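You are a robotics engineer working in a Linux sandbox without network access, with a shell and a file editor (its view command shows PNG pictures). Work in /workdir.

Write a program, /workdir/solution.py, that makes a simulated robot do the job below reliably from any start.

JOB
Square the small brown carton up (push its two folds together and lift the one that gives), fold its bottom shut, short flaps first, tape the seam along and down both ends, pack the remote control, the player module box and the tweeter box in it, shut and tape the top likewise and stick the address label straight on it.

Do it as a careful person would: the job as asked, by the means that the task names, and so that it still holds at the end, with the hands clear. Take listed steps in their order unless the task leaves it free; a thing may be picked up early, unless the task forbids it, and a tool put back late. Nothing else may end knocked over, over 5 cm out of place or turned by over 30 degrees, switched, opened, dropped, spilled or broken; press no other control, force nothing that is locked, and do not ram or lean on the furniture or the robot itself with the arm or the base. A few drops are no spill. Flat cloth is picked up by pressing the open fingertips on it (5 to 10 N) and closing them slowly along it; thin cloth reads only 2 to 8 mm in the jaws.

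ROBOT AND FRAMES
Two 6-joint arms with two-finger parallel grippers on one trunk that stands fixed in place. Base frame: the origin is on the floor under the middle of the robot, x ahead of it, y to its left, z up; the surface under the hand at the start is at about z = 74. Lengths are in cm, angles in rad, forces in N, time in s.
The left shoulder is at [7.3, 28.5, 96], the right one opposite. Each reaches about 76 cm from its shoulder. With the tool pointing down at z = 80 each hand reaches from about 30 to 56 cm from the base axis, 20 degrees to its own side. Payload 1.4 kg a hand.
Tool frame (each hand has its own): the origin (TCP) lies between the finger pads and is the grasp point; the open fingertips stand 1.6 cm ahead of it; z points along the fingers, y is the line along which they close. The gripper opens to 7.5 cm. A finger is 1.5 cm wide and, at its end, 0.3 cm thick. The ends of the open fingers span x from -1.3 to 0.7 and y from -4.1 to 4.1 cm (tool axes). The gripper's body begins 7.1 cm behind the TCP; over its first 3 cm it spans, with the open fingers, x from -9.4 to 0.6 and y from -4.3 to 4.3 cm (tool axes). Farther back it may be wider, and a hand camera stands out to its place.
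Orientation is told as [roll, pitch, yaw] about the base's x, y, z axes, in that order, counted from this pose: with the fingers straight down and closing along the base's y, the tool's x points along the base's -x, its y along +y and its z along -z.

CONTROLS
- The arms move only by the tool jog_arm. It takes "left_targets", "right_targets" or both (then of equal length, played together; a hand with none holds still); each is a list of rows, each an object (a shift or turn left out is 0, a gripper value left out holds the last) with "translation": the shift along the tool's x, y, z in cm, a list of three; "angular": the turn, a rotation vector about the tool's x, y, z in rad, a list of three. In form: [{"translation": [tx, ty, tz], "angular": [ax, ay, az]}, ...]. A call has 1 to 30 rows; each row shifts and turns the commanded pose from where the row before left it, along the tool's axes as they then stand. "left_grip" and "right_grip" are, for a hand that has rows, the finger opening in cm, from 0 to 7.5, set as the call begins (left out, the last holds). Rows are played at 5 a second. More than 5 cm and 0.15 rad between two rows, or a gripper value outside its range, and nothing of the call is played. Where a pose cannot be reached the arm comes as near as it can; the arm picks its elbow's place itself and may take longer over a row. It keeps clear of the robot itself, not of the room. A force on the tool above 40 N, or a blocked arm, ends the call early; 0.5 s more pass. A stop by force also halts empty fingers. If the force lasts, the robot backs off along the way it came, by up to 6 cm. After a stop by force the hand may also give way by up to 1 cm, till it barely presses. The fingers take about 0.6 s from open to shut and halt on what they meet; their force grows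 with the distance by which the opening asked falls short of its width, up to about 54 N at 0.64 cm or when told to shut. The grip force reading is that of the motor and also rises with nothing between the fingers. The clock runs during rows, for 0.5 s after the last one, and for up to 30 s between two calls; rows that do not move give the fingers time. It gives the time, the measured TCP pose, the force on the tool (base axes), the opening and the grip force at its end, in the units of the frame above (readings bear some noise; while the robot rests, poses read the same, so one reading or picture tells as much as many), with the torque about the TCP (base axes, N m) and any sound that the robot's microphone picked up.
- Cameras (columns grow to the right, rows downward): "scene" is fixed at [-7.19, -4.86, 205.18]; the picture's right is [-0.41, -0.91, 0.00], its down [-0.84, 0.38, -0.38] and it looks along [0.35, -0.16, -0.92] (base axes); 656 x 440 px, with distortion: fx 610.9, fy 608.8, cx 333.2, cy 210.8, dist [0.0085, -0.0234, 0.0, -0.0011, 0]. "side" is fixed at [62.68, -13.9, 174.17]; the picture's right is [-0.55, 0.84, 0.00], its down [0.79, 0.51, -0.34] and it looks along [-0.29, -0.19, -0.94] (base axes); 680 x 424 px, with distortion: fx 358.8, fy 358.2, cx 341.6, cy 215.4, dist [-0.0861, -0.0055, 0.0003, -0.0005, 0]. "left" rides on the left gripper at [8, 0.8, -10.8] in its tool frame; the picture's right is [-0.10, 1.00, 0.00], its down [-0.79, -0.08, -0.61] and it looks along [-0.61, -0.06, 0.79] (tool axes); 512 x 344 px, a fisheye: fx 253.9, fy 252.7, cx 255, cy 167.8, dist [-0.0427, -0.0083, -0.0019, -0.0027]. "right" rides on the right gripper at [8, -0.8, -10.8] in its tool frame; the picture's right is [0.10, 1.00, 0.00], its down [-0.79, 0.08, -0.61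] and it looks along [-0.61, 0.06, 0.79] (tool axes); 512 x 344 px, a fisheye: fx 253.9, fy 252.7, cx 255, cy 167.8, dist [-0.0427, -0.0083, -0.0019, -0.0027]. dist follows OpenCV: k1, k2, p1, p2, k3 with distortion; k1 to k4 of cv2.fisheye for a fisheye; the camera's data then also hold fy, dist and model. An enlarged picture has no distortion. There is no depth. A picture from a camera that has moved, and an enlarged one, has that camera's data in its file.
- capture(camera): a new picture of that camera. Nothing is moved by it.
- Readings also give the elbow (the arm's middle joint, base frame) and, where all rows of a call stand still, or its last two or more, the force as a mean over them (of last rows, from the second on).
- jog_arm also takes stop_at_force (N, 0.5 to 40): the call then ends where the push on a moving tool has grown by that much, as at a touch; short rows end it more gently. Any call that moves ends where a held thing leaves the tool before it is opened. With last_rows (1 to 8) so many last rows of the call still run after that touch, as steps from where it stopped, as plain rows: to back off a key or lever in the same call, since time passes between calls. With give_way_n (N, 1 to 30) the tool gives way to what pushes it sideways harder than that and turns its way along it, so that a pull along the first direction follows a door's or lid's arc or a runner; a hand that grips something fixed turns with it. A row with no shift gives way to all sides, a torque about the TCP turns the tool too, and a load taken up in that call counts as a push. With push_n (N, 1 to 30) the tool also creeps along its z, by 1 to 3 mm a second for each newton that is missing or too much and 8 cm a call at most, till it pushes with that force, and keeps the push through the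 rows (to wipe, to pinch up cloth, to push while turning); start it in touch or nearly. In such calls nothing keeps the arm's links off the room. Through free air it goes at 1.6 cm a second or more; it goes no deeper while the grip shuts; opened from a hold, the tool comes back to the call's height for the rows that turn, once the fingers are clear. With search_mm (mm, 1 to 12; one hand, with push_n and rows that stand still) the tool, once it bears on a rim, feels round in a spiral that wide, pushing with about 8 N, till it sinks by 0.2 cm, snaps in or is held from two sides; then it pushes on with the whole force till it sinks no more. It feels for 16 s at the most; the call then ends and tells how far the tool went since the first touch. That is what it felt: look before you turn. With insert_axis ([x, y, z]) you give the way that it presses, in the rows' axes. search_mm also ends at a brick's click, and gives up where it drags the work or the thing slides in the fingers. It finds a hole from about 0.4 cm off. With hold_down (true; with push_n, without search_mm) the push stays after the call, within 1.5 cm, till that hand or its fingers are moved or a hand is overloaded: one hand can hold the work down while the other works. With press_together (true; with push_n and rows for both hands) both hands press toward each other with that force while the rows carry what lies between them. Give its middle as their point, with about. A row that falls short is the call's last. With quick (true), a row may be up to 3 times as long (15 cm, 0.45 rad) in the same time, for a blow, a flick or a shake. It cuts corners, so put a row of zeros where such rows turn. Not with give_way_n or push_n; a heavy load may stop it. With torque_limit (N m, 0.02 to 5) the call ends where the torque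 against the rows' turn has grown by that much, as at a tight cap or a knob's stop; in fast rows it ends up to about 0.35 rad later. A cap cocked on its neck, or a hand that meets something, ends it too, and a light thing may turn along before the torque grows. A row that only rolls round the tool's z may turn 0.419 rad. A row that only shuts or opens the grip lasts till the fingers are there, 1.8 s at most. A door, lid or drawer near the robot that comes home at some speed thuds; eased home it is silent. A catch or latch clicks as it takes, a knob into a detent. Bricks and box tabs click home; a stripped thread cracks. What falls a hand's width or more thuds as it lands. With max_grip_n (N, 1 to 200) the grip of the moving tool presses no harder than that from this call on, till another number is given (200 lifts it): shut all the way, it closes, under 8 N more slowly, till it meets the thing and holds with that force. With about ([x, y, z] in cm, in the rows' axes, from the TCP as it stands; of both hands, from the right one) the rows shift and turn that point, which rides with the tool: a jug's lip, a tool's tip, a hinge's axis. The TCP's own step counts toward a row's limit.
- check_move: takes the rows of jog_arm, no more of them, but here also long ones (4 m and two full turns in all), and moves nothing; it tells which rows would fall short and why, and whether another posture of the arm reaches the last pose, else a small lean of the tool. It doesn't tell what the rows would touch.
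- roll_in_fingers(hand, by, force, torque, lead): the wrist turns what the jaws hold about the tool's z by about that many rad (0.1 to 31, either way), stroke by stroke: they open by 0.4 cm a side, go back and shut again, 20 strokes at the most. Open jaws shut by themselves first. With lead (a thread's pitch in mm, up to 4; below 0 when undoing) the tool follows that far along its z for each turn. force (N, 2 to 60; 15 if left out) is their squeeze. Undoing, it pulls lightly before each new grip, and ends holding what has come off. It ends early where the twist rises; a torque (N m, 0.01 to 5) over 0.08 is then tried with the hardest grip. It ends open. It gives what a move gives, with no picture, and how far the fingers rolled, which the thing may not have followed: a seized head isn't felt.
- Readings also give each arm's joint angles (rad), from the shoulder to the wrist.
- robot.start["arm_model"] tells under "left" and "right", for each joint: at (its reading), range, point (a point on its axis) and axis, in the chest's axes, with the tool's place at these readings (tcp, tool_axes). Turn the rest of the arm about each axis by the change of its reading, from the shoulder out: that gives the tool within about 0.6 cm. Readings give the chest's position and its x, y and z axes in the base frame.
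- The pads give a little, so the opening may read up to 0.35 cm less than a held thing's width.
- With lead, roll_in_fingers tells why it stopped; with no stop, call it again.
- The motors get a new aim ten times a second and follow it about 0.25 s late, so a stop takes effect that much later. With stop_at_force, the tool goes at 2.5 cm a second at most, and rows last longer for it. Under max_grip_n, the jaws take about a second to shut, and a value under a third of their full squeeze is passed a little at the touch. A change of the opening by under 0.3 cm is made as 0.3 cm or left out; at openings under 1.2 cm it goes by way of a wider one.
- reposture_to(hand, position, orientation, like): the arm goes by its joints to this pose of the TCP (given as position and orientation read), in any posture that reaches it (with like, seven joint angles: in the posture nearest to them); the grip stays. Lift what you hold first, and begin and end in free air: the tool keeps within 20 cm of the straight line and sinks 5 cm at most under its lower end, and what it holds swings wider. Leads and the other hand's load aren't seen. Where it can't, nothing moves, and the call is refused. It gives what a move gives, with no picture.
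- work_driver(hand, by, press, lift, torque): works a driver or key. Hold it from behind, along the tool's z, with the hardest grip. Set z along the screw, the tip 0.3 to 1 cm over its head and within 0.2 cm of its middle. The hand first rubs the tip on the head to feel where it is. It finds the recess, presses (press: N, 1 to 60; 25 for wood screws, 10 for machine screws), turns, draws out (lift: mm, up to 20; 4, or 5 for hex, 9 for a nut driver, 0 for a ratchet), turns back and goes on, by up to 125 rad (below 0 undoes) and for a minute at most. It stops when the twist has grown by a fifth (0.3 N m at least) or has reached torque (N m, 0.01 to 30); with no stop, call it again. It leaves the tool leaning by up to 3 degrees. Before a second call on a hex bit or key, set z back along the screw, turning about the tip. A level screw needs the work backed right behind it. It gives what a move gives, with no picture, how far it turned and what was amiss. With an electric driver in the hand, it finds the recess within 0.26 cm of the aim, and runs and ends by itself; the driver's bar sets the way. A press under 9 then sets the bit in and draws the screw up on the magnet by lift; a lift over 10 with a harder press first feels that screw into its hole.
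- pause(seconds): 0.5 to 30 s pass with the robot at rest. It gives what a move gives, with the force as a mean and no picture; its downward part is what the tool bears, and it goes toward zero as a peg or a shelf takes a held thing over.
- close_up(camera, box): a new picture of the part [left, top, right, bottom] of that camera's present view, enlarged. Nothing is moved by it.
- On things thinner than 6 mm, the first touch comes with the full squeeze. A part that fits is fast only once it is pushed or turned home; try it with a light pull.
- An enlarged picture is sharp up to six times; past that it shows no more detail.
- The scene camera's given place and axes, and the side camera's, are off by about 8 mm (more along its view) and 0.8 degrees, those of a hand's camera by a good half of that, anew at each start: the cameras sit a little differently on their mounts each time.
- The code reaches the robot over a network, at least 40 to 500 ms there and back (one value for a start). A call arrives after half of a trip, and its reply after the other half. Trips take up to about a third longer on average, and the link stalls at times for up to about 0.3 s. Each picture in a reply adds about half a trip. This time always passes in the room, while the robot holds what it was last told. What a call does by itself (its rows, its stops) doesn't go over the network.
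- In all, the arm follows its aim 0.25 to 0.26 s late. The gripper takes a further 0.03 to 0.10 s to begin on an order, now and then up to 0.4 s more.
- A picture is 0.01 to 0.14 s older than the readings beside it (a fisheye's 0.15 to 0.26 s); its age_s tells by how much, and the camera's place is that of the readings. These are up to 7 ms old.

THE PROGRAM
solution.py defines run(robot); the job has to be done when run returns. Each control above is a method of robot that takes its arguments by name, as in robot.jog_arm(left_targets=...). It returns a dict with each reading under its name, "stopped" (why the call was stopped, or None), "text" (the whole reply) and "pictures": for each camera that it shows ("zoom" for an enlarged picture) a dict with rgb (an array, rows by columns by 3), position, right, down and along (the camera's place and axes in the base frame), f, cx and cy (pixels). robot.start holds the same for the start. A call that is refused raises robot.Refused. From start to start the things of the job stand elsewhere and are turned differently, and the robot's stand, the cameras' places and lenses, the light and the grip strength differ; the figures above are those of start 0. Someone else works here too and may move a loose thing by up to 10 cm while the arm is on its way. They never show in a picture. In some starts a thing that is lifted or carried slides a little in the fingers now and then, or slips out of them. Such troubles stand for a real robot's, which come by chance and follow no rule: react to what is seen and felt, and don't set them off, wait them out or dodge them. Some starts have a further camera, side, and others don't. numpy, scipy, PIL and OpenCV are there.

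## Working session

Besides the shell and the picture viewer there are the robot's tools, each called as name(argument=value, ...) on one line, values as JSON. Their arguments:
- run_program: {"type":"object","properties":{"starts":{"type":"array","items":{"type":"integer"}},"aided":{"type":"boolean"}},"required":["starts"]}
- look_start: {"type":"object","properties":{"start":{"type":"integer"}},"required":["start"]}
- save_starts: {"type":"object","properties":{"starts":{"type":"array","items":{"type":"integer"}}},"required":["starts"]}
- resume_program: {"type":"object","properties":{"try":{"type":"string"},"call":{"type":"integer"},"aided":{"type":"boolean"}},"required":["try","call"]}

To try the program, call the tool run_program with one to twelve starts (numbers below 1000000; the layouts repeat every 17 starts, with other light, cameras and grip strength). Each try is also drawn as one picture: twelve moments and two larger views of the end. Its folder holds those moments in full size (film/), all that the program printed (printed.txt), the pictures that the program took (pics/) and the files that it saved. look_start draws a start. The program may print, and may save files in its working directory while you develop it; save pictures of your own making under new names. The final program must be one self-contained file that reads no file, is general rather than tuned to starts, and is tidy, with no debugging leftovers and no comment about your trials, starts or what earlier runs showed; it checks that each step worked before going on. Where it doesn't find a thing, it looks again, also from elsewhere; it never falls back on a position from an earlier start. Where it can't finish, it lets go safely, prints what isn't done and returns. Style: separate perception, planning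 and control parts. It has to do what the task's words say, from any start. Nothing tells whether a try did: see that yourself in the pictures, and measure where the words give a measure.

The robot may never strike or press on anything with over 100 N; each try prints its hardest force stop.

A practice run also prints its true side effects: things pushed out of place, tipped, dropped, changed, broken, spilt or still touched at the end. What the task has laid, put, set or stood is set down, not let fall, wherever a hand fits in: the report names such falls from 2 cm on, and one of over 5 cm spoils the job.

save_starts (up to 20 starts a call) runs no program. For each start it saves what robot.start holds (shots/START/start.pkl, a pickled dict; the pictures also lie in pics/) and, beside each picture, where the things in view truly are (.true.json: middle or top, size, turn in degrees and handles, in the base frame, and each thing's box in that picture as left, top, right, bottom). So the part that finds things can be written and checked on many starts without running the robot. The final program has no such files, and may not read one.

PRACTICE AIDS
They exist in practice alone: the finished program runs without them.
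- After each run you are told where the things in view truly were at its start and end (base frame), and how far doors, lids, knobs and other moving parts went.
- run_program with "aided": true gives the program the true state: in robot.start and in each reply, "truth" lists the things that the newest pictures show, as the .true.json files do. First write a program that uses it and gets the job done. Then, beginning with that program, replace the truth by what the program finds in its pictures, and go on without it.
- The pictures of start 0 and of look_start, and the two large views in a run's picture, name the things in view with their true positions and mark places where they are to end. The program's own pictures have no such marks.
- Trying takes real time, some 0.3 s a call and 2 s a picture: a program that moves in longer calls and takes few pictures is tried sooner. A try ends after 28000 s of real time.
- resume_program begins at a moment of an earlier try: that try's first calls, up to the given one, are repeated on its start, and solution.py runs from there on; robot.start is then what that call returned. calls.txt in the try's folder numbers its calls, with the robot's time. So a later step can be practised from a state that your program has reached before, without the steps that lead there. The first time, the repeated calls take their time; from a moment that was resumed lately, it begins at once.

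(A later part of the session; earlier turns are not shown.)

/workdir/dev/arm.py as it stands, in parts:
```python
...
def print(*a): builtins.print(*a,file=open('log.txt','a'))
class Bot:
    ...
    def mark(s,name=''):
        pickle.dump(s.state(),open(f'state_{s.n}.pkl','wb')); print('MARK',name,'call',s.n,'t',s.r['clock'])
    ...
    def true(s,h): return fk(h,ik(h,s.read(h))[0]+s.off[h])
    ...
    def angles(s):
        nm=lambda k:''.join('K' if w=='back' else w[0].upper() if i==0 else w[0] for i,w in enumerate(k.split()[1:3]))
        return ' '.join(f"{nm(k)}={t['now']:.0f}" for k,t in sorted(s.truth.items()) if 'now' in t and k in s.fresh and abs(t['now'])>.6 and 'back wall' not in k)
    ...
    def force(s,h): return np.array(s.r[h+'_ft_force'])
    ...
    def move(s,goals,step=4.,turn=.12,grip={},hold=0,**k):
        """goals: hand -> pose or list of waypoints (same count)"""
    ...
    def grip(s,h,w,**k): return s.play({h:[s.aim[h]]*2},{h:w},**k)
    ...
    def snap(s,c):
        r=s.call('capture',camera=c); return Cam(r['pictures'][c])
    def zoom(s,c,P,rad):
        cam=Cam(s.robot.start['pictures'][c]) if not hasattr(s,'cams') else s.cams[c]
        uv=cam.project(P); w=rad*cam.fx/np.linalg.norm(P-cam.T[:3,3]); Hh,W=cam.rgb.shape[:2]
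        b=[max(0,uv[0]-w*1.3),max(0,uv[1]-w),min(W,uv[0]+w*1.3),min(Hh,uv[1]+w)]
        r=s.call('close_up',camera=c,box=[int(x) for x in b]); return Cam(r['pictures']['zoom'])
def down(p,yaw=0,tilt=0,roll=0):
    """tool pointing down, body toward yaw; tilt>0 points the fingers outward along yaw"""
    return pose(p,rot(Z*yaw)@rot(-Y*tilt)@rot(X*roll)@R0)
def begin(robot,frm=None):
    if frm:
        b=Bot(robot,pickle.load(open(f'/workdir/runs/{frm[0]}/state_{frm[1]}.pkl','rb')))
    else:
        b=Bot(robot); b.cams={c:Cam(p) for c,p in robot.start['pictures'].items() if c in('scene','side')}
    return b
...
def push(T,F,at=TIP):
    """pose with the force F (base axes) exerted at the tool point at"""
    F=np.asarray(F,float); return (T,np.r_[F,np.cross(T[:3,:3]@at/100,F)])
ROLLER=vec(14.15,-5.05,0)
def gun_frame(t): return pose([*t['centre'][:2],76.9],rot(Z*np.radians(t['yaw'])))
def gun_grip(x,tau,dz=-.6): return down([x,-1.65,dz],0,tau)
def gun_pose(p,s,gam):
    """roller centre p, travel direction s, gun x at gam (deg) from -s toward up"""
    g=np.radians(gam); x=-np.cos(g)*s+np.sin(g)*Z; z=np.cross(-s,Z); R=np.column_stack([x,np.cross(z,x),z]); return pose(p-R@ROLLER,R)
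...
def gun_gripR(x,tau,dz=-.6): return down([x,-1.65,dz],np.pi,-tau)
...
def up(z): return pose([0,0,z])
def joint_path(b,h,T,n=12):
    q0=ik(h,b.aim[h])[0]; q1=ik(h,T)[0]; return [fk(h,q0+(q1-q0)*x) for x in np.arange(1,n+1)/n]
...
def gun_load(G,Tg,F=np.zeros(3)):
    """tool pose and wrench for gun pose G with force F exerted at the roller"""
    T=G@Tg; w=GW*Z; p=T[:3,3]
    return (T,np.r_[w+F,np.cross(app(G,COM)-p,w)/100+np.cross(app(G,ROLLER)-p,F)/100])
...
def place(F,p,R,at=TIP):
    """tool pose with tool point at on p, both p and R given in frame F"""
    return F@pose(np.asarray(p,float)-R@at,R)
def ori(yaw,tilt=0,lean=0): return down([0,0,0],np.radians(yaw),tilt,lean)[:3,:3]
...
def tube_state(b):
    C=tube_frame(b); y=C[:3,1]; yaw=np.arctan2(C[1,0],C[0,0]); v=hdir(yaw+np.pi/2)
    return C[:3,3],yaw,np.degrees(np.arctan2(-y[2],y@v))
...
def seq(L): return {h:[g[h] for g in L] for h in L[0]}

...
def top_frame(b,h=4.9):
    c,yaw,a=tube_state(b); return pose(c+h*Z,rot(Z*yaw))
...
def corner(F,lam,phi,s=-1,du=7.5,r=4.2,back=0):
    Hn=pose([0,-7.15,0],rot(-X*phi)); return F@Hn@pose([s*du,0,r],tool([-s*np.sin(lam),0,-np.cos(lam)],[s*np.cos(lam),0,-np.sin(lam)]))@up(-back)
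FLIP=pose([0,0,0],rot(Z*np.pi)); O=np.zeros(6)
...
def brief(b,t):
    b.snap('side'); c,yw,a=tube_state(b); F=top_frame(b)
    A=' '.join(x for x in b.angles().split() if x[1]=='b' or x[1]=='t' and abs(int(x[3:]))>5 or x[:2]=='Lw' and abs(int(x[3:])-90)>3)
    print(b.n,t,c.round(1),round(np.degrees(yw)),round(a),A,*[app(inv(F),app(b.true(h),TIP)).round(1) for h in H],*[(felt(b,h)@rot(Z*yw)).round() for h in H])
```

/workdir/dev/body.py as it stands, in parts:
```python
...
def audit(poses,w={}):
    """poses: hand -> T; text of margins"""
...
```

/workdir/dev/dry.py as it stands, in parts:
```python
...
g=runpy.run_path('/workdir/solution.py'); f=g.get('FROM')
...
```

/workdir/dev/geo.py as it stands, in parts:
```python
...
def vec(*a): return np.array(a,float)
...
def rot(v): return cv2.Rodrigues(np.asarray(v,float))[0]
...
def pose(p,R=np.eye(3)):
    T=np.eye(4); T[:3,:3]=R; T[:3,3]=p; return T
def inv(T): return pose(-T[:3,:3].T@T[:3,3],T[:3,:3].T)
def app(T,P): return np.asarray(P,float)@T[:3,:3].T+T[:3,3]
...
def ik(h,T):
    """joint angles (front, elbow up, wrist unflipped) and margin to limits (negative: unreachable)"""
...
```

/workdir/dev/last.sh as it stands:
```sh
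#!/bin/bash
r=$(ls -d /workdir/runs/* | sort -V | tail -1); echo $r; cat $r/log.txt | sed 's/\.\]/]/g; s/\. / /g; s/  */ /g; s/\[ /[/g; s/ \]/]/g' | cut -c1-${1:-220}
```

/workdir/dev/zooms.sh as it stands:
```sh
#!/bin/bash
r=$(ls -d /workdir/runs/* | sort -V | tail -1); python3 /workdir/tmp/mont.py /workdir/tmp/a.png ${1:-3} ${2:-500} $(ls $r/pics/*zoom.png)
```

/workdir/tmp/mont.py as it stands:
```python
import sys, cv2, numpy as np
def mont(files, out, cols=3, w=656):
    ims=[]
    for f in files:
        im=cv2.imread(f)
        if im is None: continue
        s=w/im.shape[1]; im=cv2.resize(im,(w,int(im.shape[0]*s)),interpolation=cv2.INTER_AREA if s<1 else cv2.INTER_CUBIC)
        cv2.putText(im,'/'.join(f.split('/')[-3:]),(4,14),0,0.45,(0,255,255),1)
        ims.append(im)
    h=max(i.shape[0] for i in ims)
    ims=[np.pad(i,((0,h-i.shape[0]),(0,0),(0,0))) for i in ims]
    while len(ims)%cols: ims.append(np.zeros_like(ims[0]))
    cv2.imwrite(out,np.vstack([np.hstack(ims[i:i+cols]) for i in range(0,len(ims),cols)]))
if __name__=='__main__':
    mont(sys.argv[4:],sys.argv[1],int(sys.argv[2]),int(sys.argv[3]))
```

View /workdir/tmp/a.png

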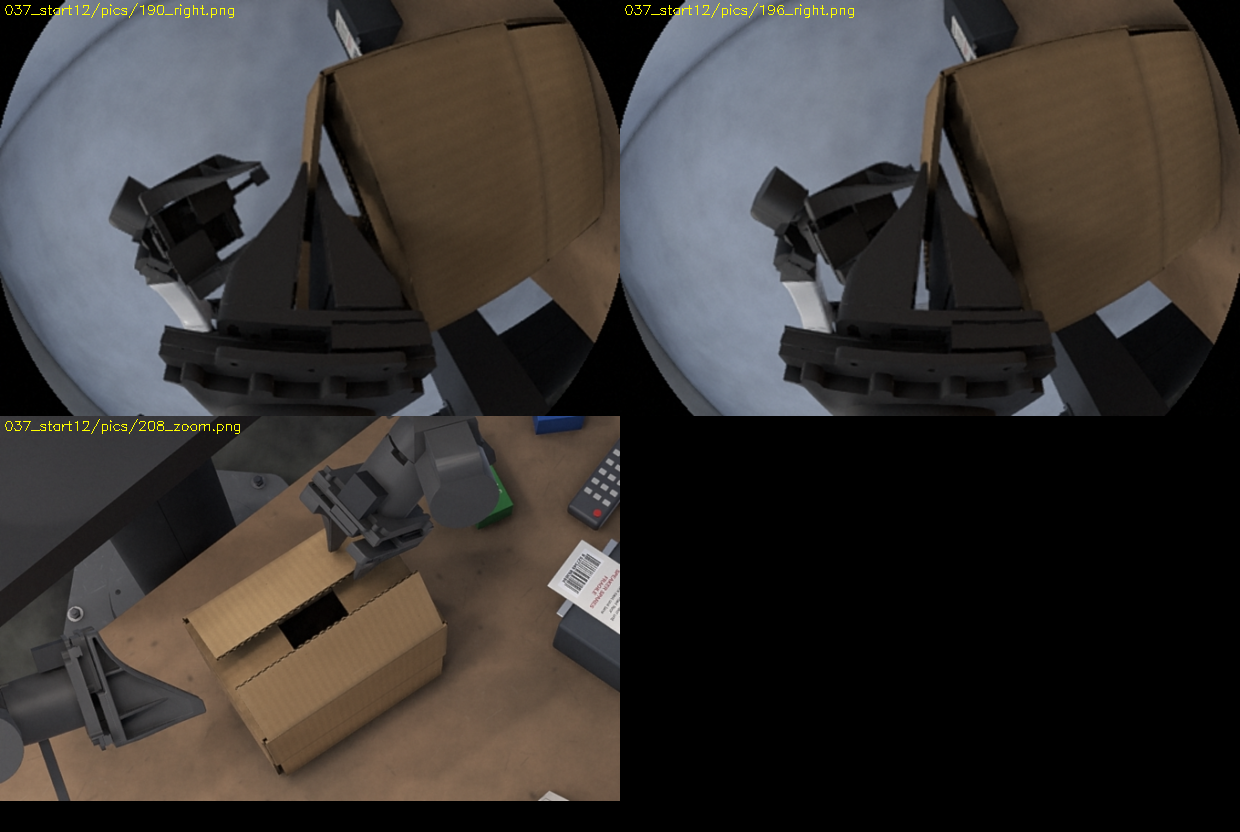

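```bash
cd /workdir
cat >> dev/arm.py <<'E'
HEEL=vec(.7,0,1.6)
def shut_long(F,th,f=0,out=0,dz=0,r=5.7,du=1.8,tilt=1.):
    t=np.radians(th); n=vec(0,-np.cos(t),np.sin(t)); p=vec(-du,-7.15+r*np.sin(t),r*np.cos(t)+dz)+n*(.25+.3*np.cos(t)+out)
    return {h:push(place(G,p,ori(0,tilt),HEEL),-f*G[:3,:3]@n,HEEL) for h,G in(('left',F),('right',F@FLIP))}
E
cat > solution.py <<'E'
import sys; sys.path.insert(0,'/workdir/dev'); sys.dont_write_bytecode=True
from arm import *
from body import audit
FROM=('037_start12',146)
def run(robot):
    b=begin(robot,FROM); F=pose([40.9,-2.6,90.8],rot(Z*np.radians(-90)))
    far=lambda p,back=0: corner(F@FLIP,1.2,p,du=8.6,r=5.2,back=back)
    b.move({'right':[far(1.12),far(.68)],'left':up(3)@b.aim['left']},grip={'right':1.6,'left':0},hold=1); b.move({'right':far(.68,6)},step=2); brief(b,'free'); F=top_frame(b)
    for t in(36,90): print(audit(shut_long(F,t)))
    b.move({'right':up(6)@far(.68,6)}); b.move(shut_long(F,36,out=1.2,dz=3),grip={'right':0}); b.move(shut_long(F,36,out=.8),step=1.5,hold=1); brief(b,'ready')
    for t,f in((40,1.5),(50,5),(60,8.5),(72,9.5),(84,10),(92,11)):
        b.move(shut_long(F,t,f),step=.7); brief(b,t)
    b.move(seq([shut_long(F,t,f) for t,f in((85,6),(70,3),(55,0))]+[shut_long(F,50,out=1,dz=3)]),step=1); brief(b,'free'); F1=top_frame(b)
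    S=lambda z,f=0: push(place(F1,[-4,0,z],ori(0,.8),HEEL),-f*Z,HEEL)
    b.move({'left':S(7),'right':[F@pose([8,0,3])@inv(F)@b.aim['right'],down([38,-30,104],0,.3)]},grip={'left':7.5}); brief(b,'over'); b.mark()
    b.move({'left':S(2.6,2)},step=1); brief(b,'straddle')
    for w,z,f in((6,2,8),(4.6,1.2,13),(3.6,.5,17),(3.,.2,19)):
        b.move({'left':S(z,f)},step=.5); b.grip('left',w); brief(b,(w,z,f))
    b.snap('left'); b.zoom('side',F[:3,3],18); b.mark()
    if min(b.truth[f'C {k} bottom flap']['now'] for k in('front','back'))<80: return
    Tg=gun_grip(-5.6,.45); G=gun_frame(b.truth['red tape gun'])
    b.move({'right':[up(12)@G@Tg,up(5)@G@Tg]},grip={'right':5.5}); b.snap('side'); G=gun_frame(b.truth['red tape gun']); b.move({'right':G@Tg},step=1.5)
    b.grip('right',0); r=b.move({'right':gun_load(up(4)@G,Tg)},step=1.5,hold=2)
    if r['stopped']: return
    G=pose([38,-48,76.9],rot(Z*np.radians(-112)))
    r=b.move({'right':[gun_load(up(4)@G,Tg),gun_load(up(1)@G,Tg)]},turn=.1)
    if r['stopped']: return
    b.move({'right':(G@Tg,O)},step=.5); b.grip('right',5.5); b.move({'right':up(9)@G@Tg}); b.snap('side')
    G=gun_frame(b.truth['red tape gun']); Tg=gun_gripR(-3.6,0)
    b.move({'right':joint_path(b,'right',up(9)@G@Tg)}); b.move({'right':G@Tg},step=1.5); b.mark('R open')
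    b.grip('right',0); r=b.move({'right':gun_load(up(18)@G,Tg)},step=2)
    if r['stopped']: return
    F=top_frame(b); W=gun_pose(app(F,[15,0,-2]),-F[:3,0],-85)
    b.move({'right':joint_path(b,'right',pose([0,-8,0])@W@Tg)},turn=.08); b.move({'right':gun_load(pose([0,-8,0])@W,Tg)},hold=2); brief(b,'upright'); b.zoom('side',app(F,[12,0,5]),22); b.mark('upright')
E
python3 dev/dry.py 12 | cut -c1-200 | grep -v "\] -92 87"
```

```text
l m0.70 q[1.8 0.5 0.8 0.8] plate21 tab21 | r m0.63 q[ 1.6  0.7 -0.9 -1. ] plate28 tab21 | gap 6.9 finger/finger
l m0.68 q[1.8 0.4 0.9 0.8] plate21 tab17 | r m0.64 q[ 1.8  0.4 -0.9 -0.9] plate24 tab17 | gap 3.0 tip/tip
MARK  call 169 t 241.6
MARK  call 185 t 241.6
```

resume_program(try="037_start12", call=146, aided=true)

```text
start 12: the program ran to its end; ended at 348 s after 59 calls; force stops 0; side effects: pk carton back bottom is still touched; pk carton front bottom is still touched; pk gun is still touched; picture: runs/038_start12/film.png
truly, at the start (base frame, cm): remote control middle [46.0, 34.4, 74.9], turned -169.0 degrees; small brown carton inside top [45.6, 2.7, 81.3], turned -110.0 degrees; player module box middle [35.8, 23.0, 75.4], turned 163.0 degrees; tweeter box middle [35.4, 35.7, 75.8], turned 145.0 degrees; address label middle [55.7, 22.3, 81.5], turned -79.0 degrees; small brown carton back bottom flap middle [37.0, -9.1, 75.1], turned to 0.0 degrees (shut 90.0, open 0.0); small brown carton right bottom flap middle [36.4, -12.1, 74.4], turned to -0.0 degrees (shut 90.0, open 0.0); small brown carton front bottom flap middle [41.7, 4.1, 74.2], turned to 0.0 degrees (shut 90.0, open 0.0); small brown carton left bottom flap middle [43.1, 6.8, 74.8], turned to 0.0 degrees (shut 90.0, open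 0.0); small brown carton back wall middle [44.9, -11.9, 75.1], turned to 178.0 degrees (shut 90.0, open 0.0); small brown carton left wall middle [50.6, 4.1, 74.8], turned to 2.0 degrees (shut 90.0, open 0.0); label feeder middle [58.9, 22.9, 77.7], turned -79.0 degrees; small brown carton back top flap middle [52.8, -14.7, 75.1], turned to 0.0 degrees (shut 90.0, open 0.0); small brown carton front top flap middle [57.5, -1.5, 74.2], turned to 0.0 degrees (shut 90.0, open 0.0); small brown carton left top flap middle [58.2, 1.4, 74.8], turned to 0.0 degrees (shut 90.0, open 0.0); red tape gun middle [39.8, -39.8, 76.9], turned 7.0 degrees
truly, at the end (base frame, cm): small brown carton middle [35.4, -1.4, 85.9], turned -101.0 degrees; remote control middle [46.0, 34.4, 74.9], turned -169.0 degrees; small brown carton inside top [42.5, -2.7, 90.1], turned -101.0 degrees; player module box middle [35.8, 23.0, 75.4], turned 163.0 degrees; tweeter box middle [35.4, 35.7, 75.8], turned 145.0 degrees; address label middle [55.7, 22.3, 81.5], turned -79.0 degrees; small brown carton left bottom flap middle [43.7, 3.8, 90.3], turned to 90.0 degrees (shut 90.0, open 0.0); small brown carton front bottom flap middle [38.9, -2.0, 90.7], turned to 90.3 degrees (shut 90.0, open 0.0); red tape gun middle [38.5, -29.5, 103.8], turned -93.0 degrees; small brown carton back bottom flap middle [46.0, -3.3, 90.7], turned to 90.3 degrees (shut 90.0, open 0.0); small brown carton left wall middle [44.4, 7.3, 85.9], turned to 89.9 degrees (shut 90.0, open 0.0); small brown carton back wall middle [49.5, -4.0, 85.9], turned to 90.1 degrees (shut 90.0, open 0.0); small brown carton right bottom flap middle [41.3, -9.2, 90.3], turned to 90.0 degrees (shut 90.0, open 0.0); small brown carton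 left top flap middle [44.3, 7.3, 77.9], turned to 1.2 degrees (shut 90.0, open 0.0); small brown carton right wall middle [40.6, -12.7, 85.9], turned to 89.9 degrees (shut 90.0, open 0.0); small brown carton front top flap middle [35.3, -1.3, 77.5], turned to -1.7 degrees (shut 90.0, open 0.0)
truly, parts that move: small brown carton back bottom flap turns from 90 (shut) to 0 (open) degrees: 0 at the start, -2.8 to 90.3 on the way, 90.3 at the end; small brown carton right bottom flap turns from 90 (shut) to 0 (open) degrees: -0 at the start, -0 to 92.4 on the way, 90 at the end; small brown carton front bottom flap turns from 90 (shut) to 0 (open) degrees: 0 at the start, 0 to 90.3 on the way, 90.3 at the end; small brown carton left bottom flap turns from 90 (shut) to 0 (open) degrees: 0 at the start, 0 to 92.7 on the way, 90 at the end; small brown carton back wall turns from 90 (shut) to 0 (open) degrees: 178 at the start, 88.7 to 178 on the way, 90.1 at the end; small brown carton left wall turns from 90 (shut) to 0 (open) degrees: 2 at the start, 2 to 91.3 on the way, 89.9 at the end; small brown carton back top flap turns from 90 (shut) to 0 (open) degrees: 0 at the start, 0 to 16.7 on the way, 6 at the end; small brown carton front top flap turns from 90 (shut) to 0 (open) degrees: 0 at the start, -14.5 to 1.6 on the way, -1.7 at the end
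```

```bash
cd /workdir; dev/last.sh 200; dev/zooms.sh 2 600
```

```text
/workdir/runs/038_start12
149 free [39.8 -2.4 85.9] -95 90 Kb=33 Fb=33 Lb=85 Rb=85 [-3.9 0.1 10] [12.6 5.1 5] [-0 -0 1] [1 -1 1]
l m0.66 q[1.8 0.5 0.9 0.9] plate21 tab21 | r m0.67 q[1.7 0.6 -0.9 -0.9] plate26 tab21 | gap 6.9 finger/finger
l m0.65 q[1.8 0.4 0.9 0.9] plate21 tab16 | r m0.68 q[2 0.3 -0.9 -0.8] plate22 tab16 | gap 3.0 tip/tip
153 ready [39.8 -2.4 85.9] -95 90 Kb=33 Fb=33 Lb=85 Rb=85 [-1.2 -4.6 6.3] [1.4 5 6.4] [0 -0 -0] [-1 0 -1]
155 40 [39.6 -2.3 85.9] -96 90 Kb=34 Fb=34 Lb=85 Rb=85 [-1.3 -3.7 5.5] [1.4 4.5 5.3] [0 1 -1] [0 -2 -0]
157 50 [39.4 -2.3 85.9] -96 90 Kb=55 Fb=51 Lb=87 Rb=87 [-1.4 -2.3 4.2] [1.4 3 3.9] [-1 2 -2] [1 -3 -2]
159 60 [39.6 -2.4 85.9] -96 90 Kb=76 Fb=70 Lb=89 Rb=89 [-2.1 -0.9 2.7] [2 0.3 1.7] [-1 1 -4] [0 -2 -4]
161 72 [39.9 -2.4 85.9] -96 90 Kb=76 Fb=70 Lb=89 Rb=89 [-1.6 -1.4 2.5] [2 0.2 1.6] [0 2 -8] [-2 -2 -8]
163 84 [40.6 -2.4 85.8] -96 90 Kb=76 Kt=9 Fb=70 Ft=-7 Lb=89 Rb=89 [-1.1 -2.5 2.1] [2 0.3 1.6] [0 2 -11] [-4 -0 -12]
165 92 [41.5 -2.6 85.7] -96 90 Kb=75 Kt=17 Fb=70 Ft=-14 Lb=89 Rb=89 [-0.8 -4 1.5] [2 0.3 1.5] [-0 1 -12] [-5 1 -14]
167 free [42.3 -2.6 85.9] -101 90 Kb=40 Fb=39 Lb=86 Rb=86 [-0.8 -6.2 8.2] [1.1 1.4 8.4] [-1 -0 1] [0 -0 1]
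169 over [42.3 -2.6 85.9] -101 90 Kb=40 Fb=39 Lb=86 Rb=86 [-3.1 -0 7.9] [27.4 1.7 11.6] [-0 0 -0] [0 -0 1]
MARK call 169 t 278.4
171 straddle [42.3 -2.7 85.9] -101 90 Kb=47 Fb=47 Lb=86 Rb=86 [-3.1 0.2 3.9] [27.3 1.7 11.6] [0 -0 -3] [0 -0 1]
174 (6, 2, 8) [42.3 -2.7 85.9] -101 90 Kb=67 Fb=63 Lb=88 Rb=88 [-3.4 -0.1 2.5] [27.3 1.7 11.6] [-0 -0 -7] [0 -0 1]
177 (4.6, 1.2, 13) [42.2 -2.6 85.9] -100 90 Kb=85 Fb=80 Lb=89 Rb=89 [-3.6 -0.8 1.1] [27.4 1.6 11.6] [0 0 -12] [0 -0 1]
180 (3.6, 0.5, 17) [42.4 -2.7 85.9] -101 90 Kb=90 Kt=6 Fb=90 Lb=90 Rb=90 [-3.6 -0.8 0.4] [27.3 1.6 11.6] [-0 -0 -16] [0 -0 1]
183 (3.0, 0.2, 19) [42.4 -2.7 85.9] -100 90 Kb=90 Kt=6 Fb=90 Lb=90 Rb=90 [-3.7 -0.8 0.4] [27.3 1.4 11.6] [0 -0 -18] [0 -0 1]
MARK call 185 t 298.0
MARK R open call 198 t 330.9
204 upright [42.5 -2.7 85.9] -101 90 Kb=90 Fb=90 Lb=90 Rb=90 [-3.7 -0.8 0.4] [24.7 3.9 16.4] [0 -0 -18] [0 -7 5]
MARK upright call 205 t 346.2
```

View /workdir/tmp/a.png

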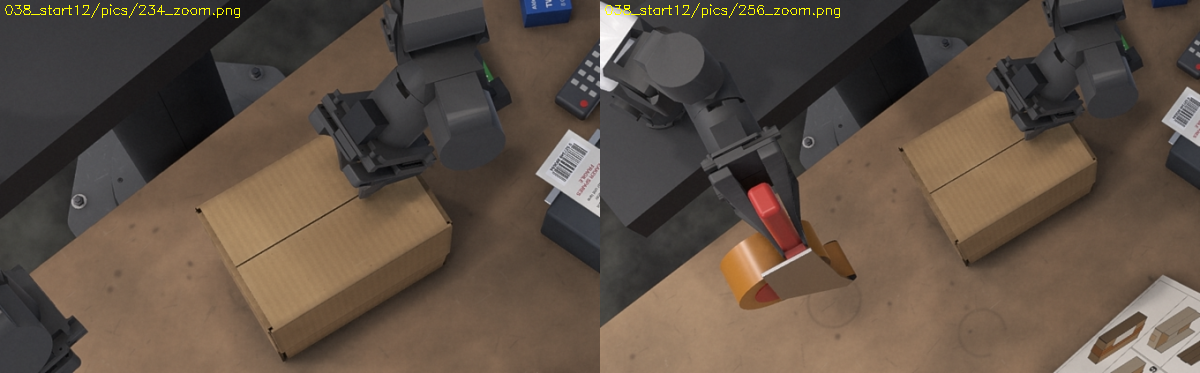

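```bash
cd /workdir
cat >> dev/arm.py <<'E'
def gunlog(b,t,Tg,F):
    b.snap('side'); g=b.truth['red tape gun']; c,yw,a=tube_state(b); F=top_frame(b); G=b.true('right')@inv(Tg)
    A=' '.join(x for x in b.angles().split() if x[1]=='b' and x[3:]!='90' or x[1]=='t' and abs(int(x[3:]))>5)
    print(b.n,t,c.round(1),round(np.degrees(yw)),round(a),A,'rol',app(inv(F),app(G,ROLLER)).round(1),'dc',((g['centre']-G[:3,3])@F[:3,:3]).round(1),'tilt',g.get('tilt'),'F',(b.force('right')@F[:3,:3]).round(),[k for k in b.fresh if 'tape' in k and 'gun' not in k],b.r.get('sound',''))
E
cat > solution.py <<'E'
import sys; sys.path.insert(0,'/workdir/dev'); sys.dont_write_bytecode=True
from arm import *
from body import audit
FROM=('038_start12',205)
def run(robot):
    b=begin(robot,FROM); F=top_frame(b); u,v=F[:3,0],F[:3,1]; Tg=gun_gripR(-3.6,0)
    W=lambda uu,z,g,fu=0,fz=0: gun_load(gun_pose(app(F,[uu,0,z]),-u,g),Tg,fu*u+fz*Z)
    print(b.truth['red tape gun']); L=lambda t:gunlog(b,t,Tg,F)
    b.move({'right':W(15,-4.5,-85)},hold=2); L('near'); b.snap('right')
    b.move({'right':W(11.6,-4.5,-85,-2)},step=.6); L('touch')
    b.move({'right':W(11.6,-4.5,-85,-6)},step=.6); L('press'); b.mark()
    for z in(-3,-1.5,0): b.move({'right':W(11.6,z,-85,-6)},step=.5); L(z)
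    for a in(.5,1.,1.57): b.move({'right':W(10.4+1.2*np.cos(a),.2+1.2*np.sin(a),-85,-6*np.cos(a),-6*np.sin(a))},step=.3); L(a)
    b.zoom('side',app(F,[10,0,0]),12)
    for uu in(8,5,3): b.move({'right':W(uu,1.4,-85,0,-6)},step=.5); L(uu)
    b.zoom('side',app(F,[10,0,0]),12); b.snap('right'); b.snap('left'); b.mark()
E
python3 dev/dry.py 12 | cut -c1-200 | grep -v "\] -101 90"
```

```text
{'name': 'red tape gun', 'centre': [38.5, -29.5, 103.8], 'size': [30.7, 12.5, 5.8], 'yaw': -93.0, 'tilt': 91, 'foot_top_z': [87.8, 119.7], 'handles': [[38.9, -26.8, 112.9]]}
MARK  call 212 t 346.2
MARK  call 234 t 346.2
```

resume_program(try="038_start12", call=205, aided=true)

```text
start 12: the program ran to its end; ended at 383 s after 29 calls; force stops 0; side effects: pk carton back bottom is still touched; pk carton front bottom is still touched; pk gun is still touched; picture: runs/039_start12/film.png
truly, at the start (base frame, cm): remote control middle [46.0, 34.4, 74.9], turned -169.0 degrees; small brown carton inside top [45.6, 2.7, 81.3], turned -110.0 degrees; player module box middle [35.8, 23.0, 75.4], turned 163.0 degrees; tweeter box middle [35.4, 35.7, 75.8], turned 145.0 degrees; address label middle [55.7, 22.3, 81.5], turned -79.0 degrees; small brown carton back bottom flap middle [37.0, -9.1, 75.1], turned to 0.0 degrees (shut 90.0, open 0.0); small brown carton right bottom flap middle [36.4, -12.1, 74.4], turned to -0.0 degrees (shut 90.0, open 0.0); small brown carton front bottom flap middle [41.7, 4.1, 74.2], turned to 0.0 degrees (shut 90.0, open 0.0); small brown carton left bottom flap middle [43.1, 6.8, 74.8], turned to 0.0 degrees (shut 90.0, open 0.0); small brown carton back wall middle [44.9, -11.9, 75.1], turned to 178.0 degrees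 (shut 90.0, open 0.0); small brown carton left wall middle [50.6, 4.1, 74.8], turned to 2.0 degrees (shut 90.0, open 0.0); label feeder middle [58.9, 22.9, 77.7], turned -79.0 degrees; small brown carton back top flap middle [52.8, -14.7, 75.1], turned to 0.0 degrees (shut 90.0, open 0.0); small brown carton front top flap middle [57.5, -1.5, 74.2], turned to 0.0 degrees (shut 90.0, open 0.0); small brown carton left top flap middle [58.2, 1.4, 74.8], turned to 0.0 degrees (shut 90.0, open 0.0); red tape gun middle [39.8, -39.8, 76.9], turned 7.0 degrees
truly, at the end (base frame, cm): small brown carton middle [35.4, -1.4, 85.9], turned -101.0 degrees; remote control middle [46.0, 34.4, 74.9], turned -169.0 degrees; small brown carton inside top [42.5, -2.7, 90.1], turned -101.0 degrees; player module box middle [35.8, 23.0, 75.4], turned 163.0 degrees; tweeter box middle [35.4, 35.7, 75.8], turned 145.0 degrees; address label middle [55.7, 22.3, 81.5], turned -79.0 degrees; small brown carton left bottom flap middle [43.7, 3.8, 90.3], turned to 90.0 degrees (shut 90.0, open 0.0); small brown carton front bottom flap middle [38.9, -2.0, 90.7], turned to 90.3 degrees (shut 90.0, open 0.0); red tape gun middle [39.6, -13.2, 102.9], turned -111.0 degrees; small brown carton back bottom flap middle [46.1, -3.3, 90.7], turned to 90.3 degrees (shut 90.0, open 0.0); small brown carton left wall middle [44.4, 7.3, 85.9], turned to 89.9 degrees (shut 90.0, open 0.0); small brown carton back wall middle [49.6, -4.0, 85.9], turned to 90.1 degrees (shut 90.0, open 0.0); small brown carton right bottom flap middle [41.3, -9.2, 90.3], turned to 90.0 degrees (shut 90.0, open 0.0); small brown carton left top flap middle [44.3, 7.3, 77.9], turned to 1.1 degrees (shut 90.0, open 0.0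); small brown carton right wall middle [40.6, -12.7, 85.9], turned to 89.9 degrees (shut 90.0, open 0.0); small brown carton front top flap middle [35.3, -1.3, 77.5], turned to -1.7 degrees (shut 90.0, open 0.0)
truly, parts that move: small brown carton back bottom flap turns from 90 (shut) to 0 (open) degrees: 0 at the start, 0 to 90.3 on the way, 90.3 at the end; small brown carton right bottom flap turns from 90 (shut) to 0 (open) degrees: -0 at the start, -0 to 90 on the way, 90 at the end; small brown carton front bottom flap turns from 90 (shut) to 0 (open) degrees: 0 at the start, 0 to 90.3 on the way, 90.3 at the end; small brown carton left bottom flap turns from 90 (shut) to 0 (open) degrees: 0 at the start, 0 to 90 on the way, 90 at the end; small brown carton back wall turns from 90 (shut) to 0 (open) degrees: 178 at the start, 90.1 to 178 on the way, 90.1 at the end; small brown carton left wall turns from 90 (shut) to 0 (open) degrees: 2 at the start, 2 to 89.9 on the way, 89.9 at the end; small brown carton back top flap turns from 90 (shut) to 0 (open) degrees: 0 at the start, 0 to 16.7 on the way, 6 at the end; small brown carton front top flap turns from 90 (shut) to 0 (open) degrees: 0 at the start, -14.5 to 1.3 on the way, -1.7 at the end
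```

```bash
cd /workdir; dev/last.sh 260; r=$(ls -d runs/* | tail -1); python3 tmp/mont.py tmp/a.png 2 620 $(ls $r/pics/*zoom.png | tail -2) $(ls $r/pics/*right.png | tail -1)  $(ls $r/pics/*left.png | tail -1)
```

```text
/workdir/runs/039_start12
{'name': 'red tape gun', 'centre': [38.7, -29.5, 103.7], 'size': [30.7, 12.5, 5.8], 'yaw': -76.0, 'tilt': 93, 'foot_top_z': [87.6, 119.7], 'handles': [[38.8, -26.7, 112.8]]}
207 near [42.5 -2.7 85.9] -101 90 rol [14.9 0.1 -4.7] dc [0.4 -0.5 0.3] tilt 93 F [2 0 -4] [] 
210 touch [42.5 -2.7 85.9] -101 90 rol [10.6 0.2 -4.3] dc [0.5 -0.4 0.3] tilt 93 F [4 -2 -4] [] 
211 TEXT heard: rip
212 press [42.5 -2.7 85.9] -101 90 rol [10.4 0.3 -4.1] dc [0.5 -0.3 0.3] tilt 93 F [5 -1 -6] [] 
MARK call 212 t 355.9
213 TEXT heard: rip
214 -3 [42.5 -2.7 85.9] -101 90 rol [10.4 0.3 -2.8] dc [0.5 -0.3 0.2] tilt 93 F [4 0 -6] [] 
215 TEXT heard: rip
216 -1.5 [42.5 -2.7 85.9] -101 90 rol [10.4 0.3 -1.4] dc [0.5 -0.4 0.2] tilt 93 F [4 -0 -6] [] 
217 TEXT heard: rip
218 0 [42.5 -2.7 85.9] -101 90 rol [8.2 0.8 1.5] dc [-1.3 -0.6 0.4] tilt 96 F [1 0 -6] [] 
220 0.5 [42.5 -2.7 85.9] -101 90 rol [6.3 -0.4 1.3] dc [0.3 -0.4 0.2] tilt 94 F [6 -2 -7] [] 
222 1.0 [42.5 -2.7 85.9] -101 90 rol [7.7 -0.2 1.2] dc [0.1 -0.5 0.3] tilt 93 F [1 -0 -2] [] 
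223 TEXT heard: snap
224 1.57 [42.5 -2.7 85.9] -101 90 rol [12.8 -1.6 -2] dc [0.2 -0.4 0.3] tilt 88 F [-0 -1 -4] [] 
227 8 [42.5 -2.7 85.9] -101 90 rol [10.9 -1.7 -2.4] dc [0.2 -0.3 0.2] tilt 88 F [2 -0 -5] [] 
229 5 [42.5 -2.7 85.9] -101 90 rol [10.6 -1.9 -2.8] dc [0.4 -0.3 0.2] tilt 88 F [5 -1 -4] [] 
231 3 [42.5 -2.7 85.9] -101 90 rol [10.6 -2 -3.1] dc [0.4 -0.3 0.2] tilt 88 F [11 -1 -8] [] 
MARK call 234 t 380.2
```

View /workdir/tmp/a.png

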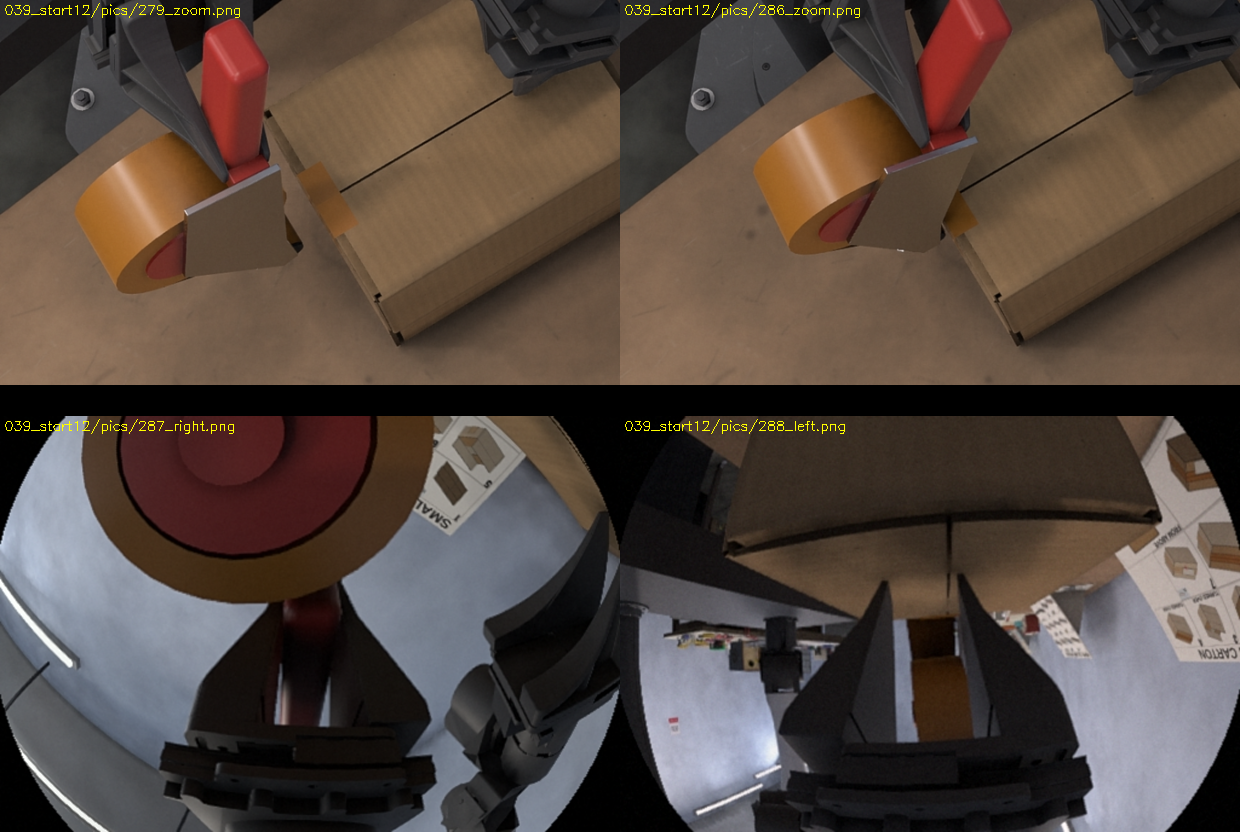

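```bash
cd /workdir
cat > tmp/p3.py <<'E'
import sys; sys.path.insert(0,'/workdir/dev')
from arm import *
from body import *
import builtins; print=builtins.print
for c,yaw in(((42.5,-2.7),-101),((40,-10),-90),((38,-15),-90),((38,-15),-100),((38,-15),-110),((40,-20),-100),((36,-24),-110)):
  for z in (90.8,83.8):
    F=pose([*c,z],rot(Z*np.radians(yaw))); u=F[:3,0]
    for tau in (0,.3):
      Tg=gun_gripR(-3.6,tau)
      print(c,yaw,z,tau,' '.join(f"{ik('right',gun_pose(app(F,[uu,0,zz]),-u,g)@Tg)[1]:.2f}" for uu,zz,g in((11.6,-5,-85),(11.6,1.4,-85),(0,1.4,-85),(-6,1.4,-60),(-11.6,1,-40),(-11.6,-5,-40),(-11.6,-5,-25),(-11.6,-5,-55))))
E
python3 tmp/p3.py
```

```text
(42.5, -2.7) -101 90.8 0 0.47 0.58 0.39 0.26 -0.24 -0.13 -0.47 0.22
(42.5, -2.7) -101 90.8 0.3 0.66 0.66 0.49 -0.28 -1.55 -1.37 -1.95 -0.76
(42.5, -2.7) -101 83.8 0 0.30 0.45 0.39 0.26 -0.12 -0.09 -0.48 0.22
(42.5, -2.7) -101 83.8 0.3 0.58 0.66 0.49 0.04 -1.34 -1.22 -1.87 -0.55
(40, -10) -90 90.8 0 0.29 0.51 0.67 0.45 0.33 0.33 0.31 0.37
(40, -10) -90 90.8 0.3 0.59 0.84 0.79 0.40 -0.04 0.18 -0.16 0.31
(40, -10) -90 83.8 0 0.10 0.27 0.47 0.45 0.33 0.33 0.31 0.37
(40, -10) -90 83.8 0.3 0.35 0.56 0.77 0.40 0.21 0.21 -0.07 0.31
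(38, -15) -90 90.8 0 0.21 0.46 0.55 0.47 0.33 0.33 0.30 0.38
(38, -15) -90 90.8 0.3 0.51 0.77 0.89 0.41 0.21 0.21 0.11 0.32
(38, -15) -90 83.8 0 -0.00 0.19 0.31 0.47 0.33 0.33 0.30 0.38
(38, -15) -90 83.8 0.3 0.26 0.49 0.62 0.41 0.21 0.21 0.11 0.32
(38, -15) -100 90.8 0 0.19 0.44 0.56 0.32 0.23 0.23 0.21 0.26
(38, -15) -100 90.8 0.3 0.50 0.77 0.66 0.31 -0.19 0.03 -0.49 0.25
(38, -15) -100 83.8 0 -0.04 0.17 0.37 0.32 0.23 0.23 0.21 0.26
(38, -15) -100 83.8 0.3 0.24 0.48 0.66 0.31 0.07 0.16 -0.39 0.25
(38, -15) -110 90.8 0 0.19 0.44 0.33 0.19 0.14 0.14 0.13 0.15
(38, -15) -110 90.8 0.3 0.53 0.71 0.46 0.24 -0.84 -0.64 -1.21 -0.04
(38, -15) -110 83.8 0 -0.04 0.17 0.33 0.19 0.14 0.14 0.13 0.15
(38, -15) -110 83.8 0.3 0.27 0.51 0.46 0.24 -0.61 -0.47 -1.14 0.21
(40, -20) -100 90.8 0 0.21 0.45 0.55 0.45 0.32 0.32 0.29 0.36
(40, -20) -100 90.8 0.3 0.51 0.77 0.86 0.40 0.20 0.20 0.11 0.31
(40, -20) -100 83.8 0 -0.01 0.19 0.32 0.45 0.32 0.32 0.29 0.36
(40, -20) -100 83.8 0.3 0.26 0.49 0.63 0.40 0.20 0.20 0.11 0.31
(36, -24) -110 90.8 0 0.15 0.41 0.48 0.29 0.20 0.20 0.18 0.23
(36, -24) -110 90.8 0.3 0.44 0.66 0.68 0.29 0.11 0.16 -0.29 0.24
(36, -24) -110 83.8 0 -0.13 0.12 0.23 0.29 0.20 0.20 0.18 0.23
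(36, -24) -110 83.8 0.3 0.16 0.42 0.56 0.29 0.16 0.16 -0.16 0.24
```

```bash
cd /workdir; cat > solution.py <<'E'
import sys; sys.path.insert(0,'/workdir/dev'); sys.dont_write_bytecode=True
from arm import *
from body import audit
FROM=('039_start12',212)
def run(robot):
    b=begin(robot,FROM); F=top_frame(b); u,v=F[:3,0],F[:3,1]; Tg=gun_gripR(-3.6,0)
    W=lambda uu,z,g,fu=0,fz=0: gun_load(gun_pose(app(F,[uu,0,z]),-u,g),Tg,fu*u+fz*Z)
    L=lambda t:gunlog(b,t,Tg,F)
    b.move({'right':[W(11.2,-4,-85,-3),W(11.2,-1.5,-85,-2)]},step=.5); L('up')
    b.move({'right':[W(11.2,0,-85,-1.5),W(10.8,1,-85,-1,-1),W(9.5,1.4,-85,-1,-3)]},step=.4); L('edge')
    b.move({'right':[W(8,1.4,-85,-1,-6),W(6,1.4,-85,-1,-6)]},step=.5); L(6)
    b.move({'right':W(4,1.4,-85,-1,-6)},step=.5); L(4); b.zoom('side',app(F,[6,0,0]),14); b.mark()
    T=b.aim['left']; b.move({'left':[(up(1)@T,O),up(4)@T]},step=1); L('left off')
    b.move({'left':down([24,32,100],0,0)}); L('left away')
    for uu,g in((1,-80),(-3,-68),(-7,-56),(-9.5,-50)): b.move({'right':W(uu,1.4,g,-1,-6)},step=.6); L(uu)
    b.zoom('side',app(F,[0,0,0]),16); b.mark()
    b.move({'right':[W(-10.8,1.1,-47,0,-3),W(-11.6,0,-45,1,-1)]},step=.4); L('edge')
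    for z in(-1.5,-3,-4.5,-6): b.move({'right':W(-11.6,z,-45,1,-1)},step=.5); L(z)
    b.zoom('scene',app(F,[-5,0,0]),16); b.zoom('side',app(F,[-5,0,0]),16); b.mark()
    for g in(-55,-65,-75): b.move({'right':W(-12,-6,g,1,-1)},step=.5); L(g)
    b.move({'right':W(-17,-3,-60)},step=1); L('off')
    b.zoom('scene',app(F,[-5,0,0]),16); b.zoom('side',app(F,[-5,0,0]),16)
E
python3 dev/dry.py 12 | cut -c1-200 | grep -v "\] -101 90"
```

```text
213 TEXT heard: rip
215 TEXT heard: rip
217 TEXT heard: rip
219 TEXT heard: rip
MARK  call 221 t 355.9
222 TEXT heard: rip
224 TEXT heard: rip
226 TEXT heard: rip
228 TEXT heard: rip
230 TEXT heard: rip
232 TEXT heard: rip
MARK  call 234 t 355.9
234 UNREACHABLE, turned 0.24 right [ 47.15  18.55 105.76] [ 1.14  1.32  0.24  0.01  1.32 -0.79]
235 TEXT heard: rip
236 UNREACHABLE, turned 0.24 right [ 47.15  18.55 105.76] [ 1.14  1.32  0.24  0.01  1.32 -0.79]
237 TEXT heard: rip
238 UNREACHABLE, turned 0.15 right [ 47.15  18.55 104.26] [ 1.14  1.35  0.24 -0.02  1.32 -0.79]
239 TEXT heard: rip
240 UNREACHABLE, turned 0.07 right [ 47.15  18.55 102.76] [ 1.14  1.38  0.24 -0.05  1.32 -0.79]
241 TEXT heard: rip
242 UNREACHABLE, turned 0.01 right [ 47.15  18.55 101.26] [ 1.14  1.38  0.3  -0.11  1.32 -0.79]
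243 TEXT heard: rip
MARK  call 246 t 355.9
247 TEXT heard: rip
249 TEXT heard: rip
251 TEXT heard: rip
252 UNREACHABLE, turned 0.26 right [ 47.37  19.72 104.87] [ 1.14  1.33  0.24  0.    1.33 -0.52]Traceback (most recent call last):
  File "/workdir/dev/dry.py", line 29, in <module>
    g['run'](Fake(int(sys.argv[1]),f and f'/workdir/runs/{f[0]}/state_{f[1]}.pkl'))
    ~~~~~~~~^^^^^^^^^^^^^^^^^^^^^^^^^^^^^^^^^^^^^^^^^^^^^^^^^^^^^^^^^^^^^^^^^^^^^^^
  File "/workdir/solution.py", line 21, in run
    b.move({'right':W(-17,-3,-60)},step=1); L('off')
    ~~~~~~^^^^^^^^^^^^^^^^^^^^^^^^^^^^^^^^
  File "/workdir/dev/arm.py", line 94, in move
    return s.play(paths,grip,**k)
           ~~~~~~^^^^^^^^^^^^^^^^
  File "/workdir/dev/arm.py", line 70, in play
    r=s.call('jog_arm',**a)
  File "/workdir/dev/arm.py", line 23, in call
    r=getattr(s.robot,name)(**k); s._take(r)
  File "/workdir/dev/dry.py", line 17, in jog_arm
    assert np.linalg.norm(r['translation'])<=5 and np.linalg.norm(r['angular'])<=.15,r
           ^^^^^^^^^^^^^^^^^^^^^^^^^^^^^^^^^^^^^^^^^^^^^^^^^^^^^^^^^^^^^^^^^^^^^^^^^
AssertionError: {'translation': [-0.7830910205623525, 0.9639934678917701, 0.028800712004056095], 'angular': [0.010234793735882923, -0.05676686191825319, 0.1890783773062261]}
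```

resume_program(try="039_start12", call=212, aided=true)

```text
start 12: the program crashed; ended at 417 s after 41 calls; force stops 0; side effects: pk gun is still touched; picture: runs/040_start12/film.png
truly, at the start (base frame, cm): remote control middle [46.0, 34.4, 74.9], turned -169.0 degrees; small brown carton inside top [45.6, 2.7, 81.3], turned -110.0 degrees; player module box middle [35.8, 23.0, 75.4], turned 163.0 degrees; tweeter box middle [35.4, 35.7, 75.8], turned 145.0 degrees; address label middle [55.7, 22.3, 81.5], turned -79.0 degrees; small brown carton back bottom flap middle [37.0, -9.1, 75.1], turned to 0.0 degrees (shut 90.0, open 0.0); small brown carton right bottom flap middle [36.4, -12.1, 74.4], turned to -0.0 degrees (shut 90.0, open 0.0); small brown carton front bottom flap middle [41.7, 4.1, 74.2], turned to 0.0 degrees (shut 90.0, open 0.0); small brown carton left bottom flap middle [43.1, 6.8, 74.8], turned to 0.0 degrees (shut 90.0, open 0.0); small brown carton back wall middle [44.9, -11.9, 75.1], turned to 178.0 degrees (shut 90.0, open 0.0); small brown carton left wall middle [50.6, 4.1, 74.8], turned to 2.0 degrees (shut 90.0, open 0.0); label feeder middle [58.9, 22.9, 77.7], turned -79.0 degrees; small brown carton back top flap middle [52.8, -14.7, 75.1], turned to 0.0 degrees (shut 90.0, open 0.0); small brown carton front top flap middle [57.5, -1.5, 74.2], turned to 0.0 degrees (shut 90.0, open 0.0); small brown carton left top flap middle [58.2, 1.4, 74.8], turned to 0.0 degrees (shut 90.0, open 0.0); red tape gun middle [39.8, -39.8, 76.9], turned 7.0 degrees
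truly, at the end (base frame, cm): small brown carton middle [36.5, 15.6, 86.0], turned -114.0 degrees; remote control middle [46.0, 34.4, 74.9], turned -169.0 degrees; small brown carton inside top [43.1, 12.6, 90.2], turned -114.0 degrees; player module box middle [36.1, 25.9, 75.4], turned -166.0 degrees; tweeter box middle [35.4, 35.7, 75.8], turned 145.0 degrees; address label middle [55.7, 22.3, 81.5], turned -79.0 degrees; red tape gun middle [43.1, 2.2, 101.0], turned -111.0 degrees; small brown carton right bottom flap middle [40.4, 6.5, 90.4], turned to 89.6 degrees (shut 90.0, open 0.0); small brown carton back bottom flap middle [46.3, 11.0, 90.8], turned to 89.6 degrees (shut 90.0, open 0.0); small brown carton front bottom flap middle [39.8, 14.1, 90.8], turned to 89.6 degrees (shut 90.0, open 0.0); small brown carton right wall middle [38.9, 3.3, 85.9], turned to 89.1 degrees (shut 90.0, open 0.0); small brown carton back wall middle [49.6, 9.5, 85.9], turned to 90.9 degrees (shut 90.0, open 0.0); small brown carton left bottom flap middle [45.7, 18.6, 90.4], turned to 89.6 degrees (shut 90.0, open 0.0); small brown carton left wall middle [47.2, 21.9, 86.0], turned to 89.1 degrees (shut 90.0, open 0.0); small brown carton right top flap middle [38.8, 3.3, 77.9], turned to -0.0 degrees (shut 90.0, open 0.0); small brown carton back top flap middle [49.1, 9.8, 77.6], turned to 6.8 degrees (shut 90.0, open 0.0)
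truly, parts that move: small brown carton back bottom flap turns from 90 (shut) to 0 (open) degrees: 0 at the start, 0 to 90.3 on the way, 89.6 at the end; small brown carton right bottom flap turns from 90 (shut) to 0 (open) degrees: -0 at the start, -0 to 90 on the way, 89.6 at the end; small brown carton front bottom flap turns from 90 (shut) to 0 (open) degrees: 0 at the start, 0 to 90.3 on the way, 89.6 at the end; small brown carton left bottom flap turns from 90 (shut) to 0 (open) degrees: 0 at the start, 0 to 90 on the way, 89.6 at the end; small brown carton back wall turns from 90 (shut) to 0 (open) degrees: 178 at the start, 90.1 to 178 on the way, 90.9 at the end; small brown carton left wall turns from 90 (shut) to 0 (open) degrees: 2 at the start, 2 to 89.9 on the way, 89.1 at the end; small brown carton back top flap turns from 90 (shut) to 0 (open) degrees: 0 at the start, 0 to 7.7 on the way, 6.8 at the end; small brown carton front top flap turns from 90 (shut) to 0 (open) degrees: 0 at the start, -1.7 to 0 on the way, -0.3 at the end
Traceback (most recent call last):
  File "solution.py", line 21, in run
    b.move({'right':W(-17,-3,-60)},step=1); L('off')
    ~~~~~~^^^^^^^^^^^^^^^^^^^^^^^^^^^^^^^^
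  File "/workdir/dev/arm.py", line 94, in move
    return s.play(paths,grip,**k)
           ~~~~~~^^^^^^^^^^^^^^^^
  File "/workdir/dev/arm.py", line 70, in play
    r=s.call('jog_arm',**a)
  File "/workdir/dev/arm.py", line 23, in call
    r=getattr(s.robot,name)(**k); s._take(r)
Refused: row 11 steps farther than a row can; nothing moved
```

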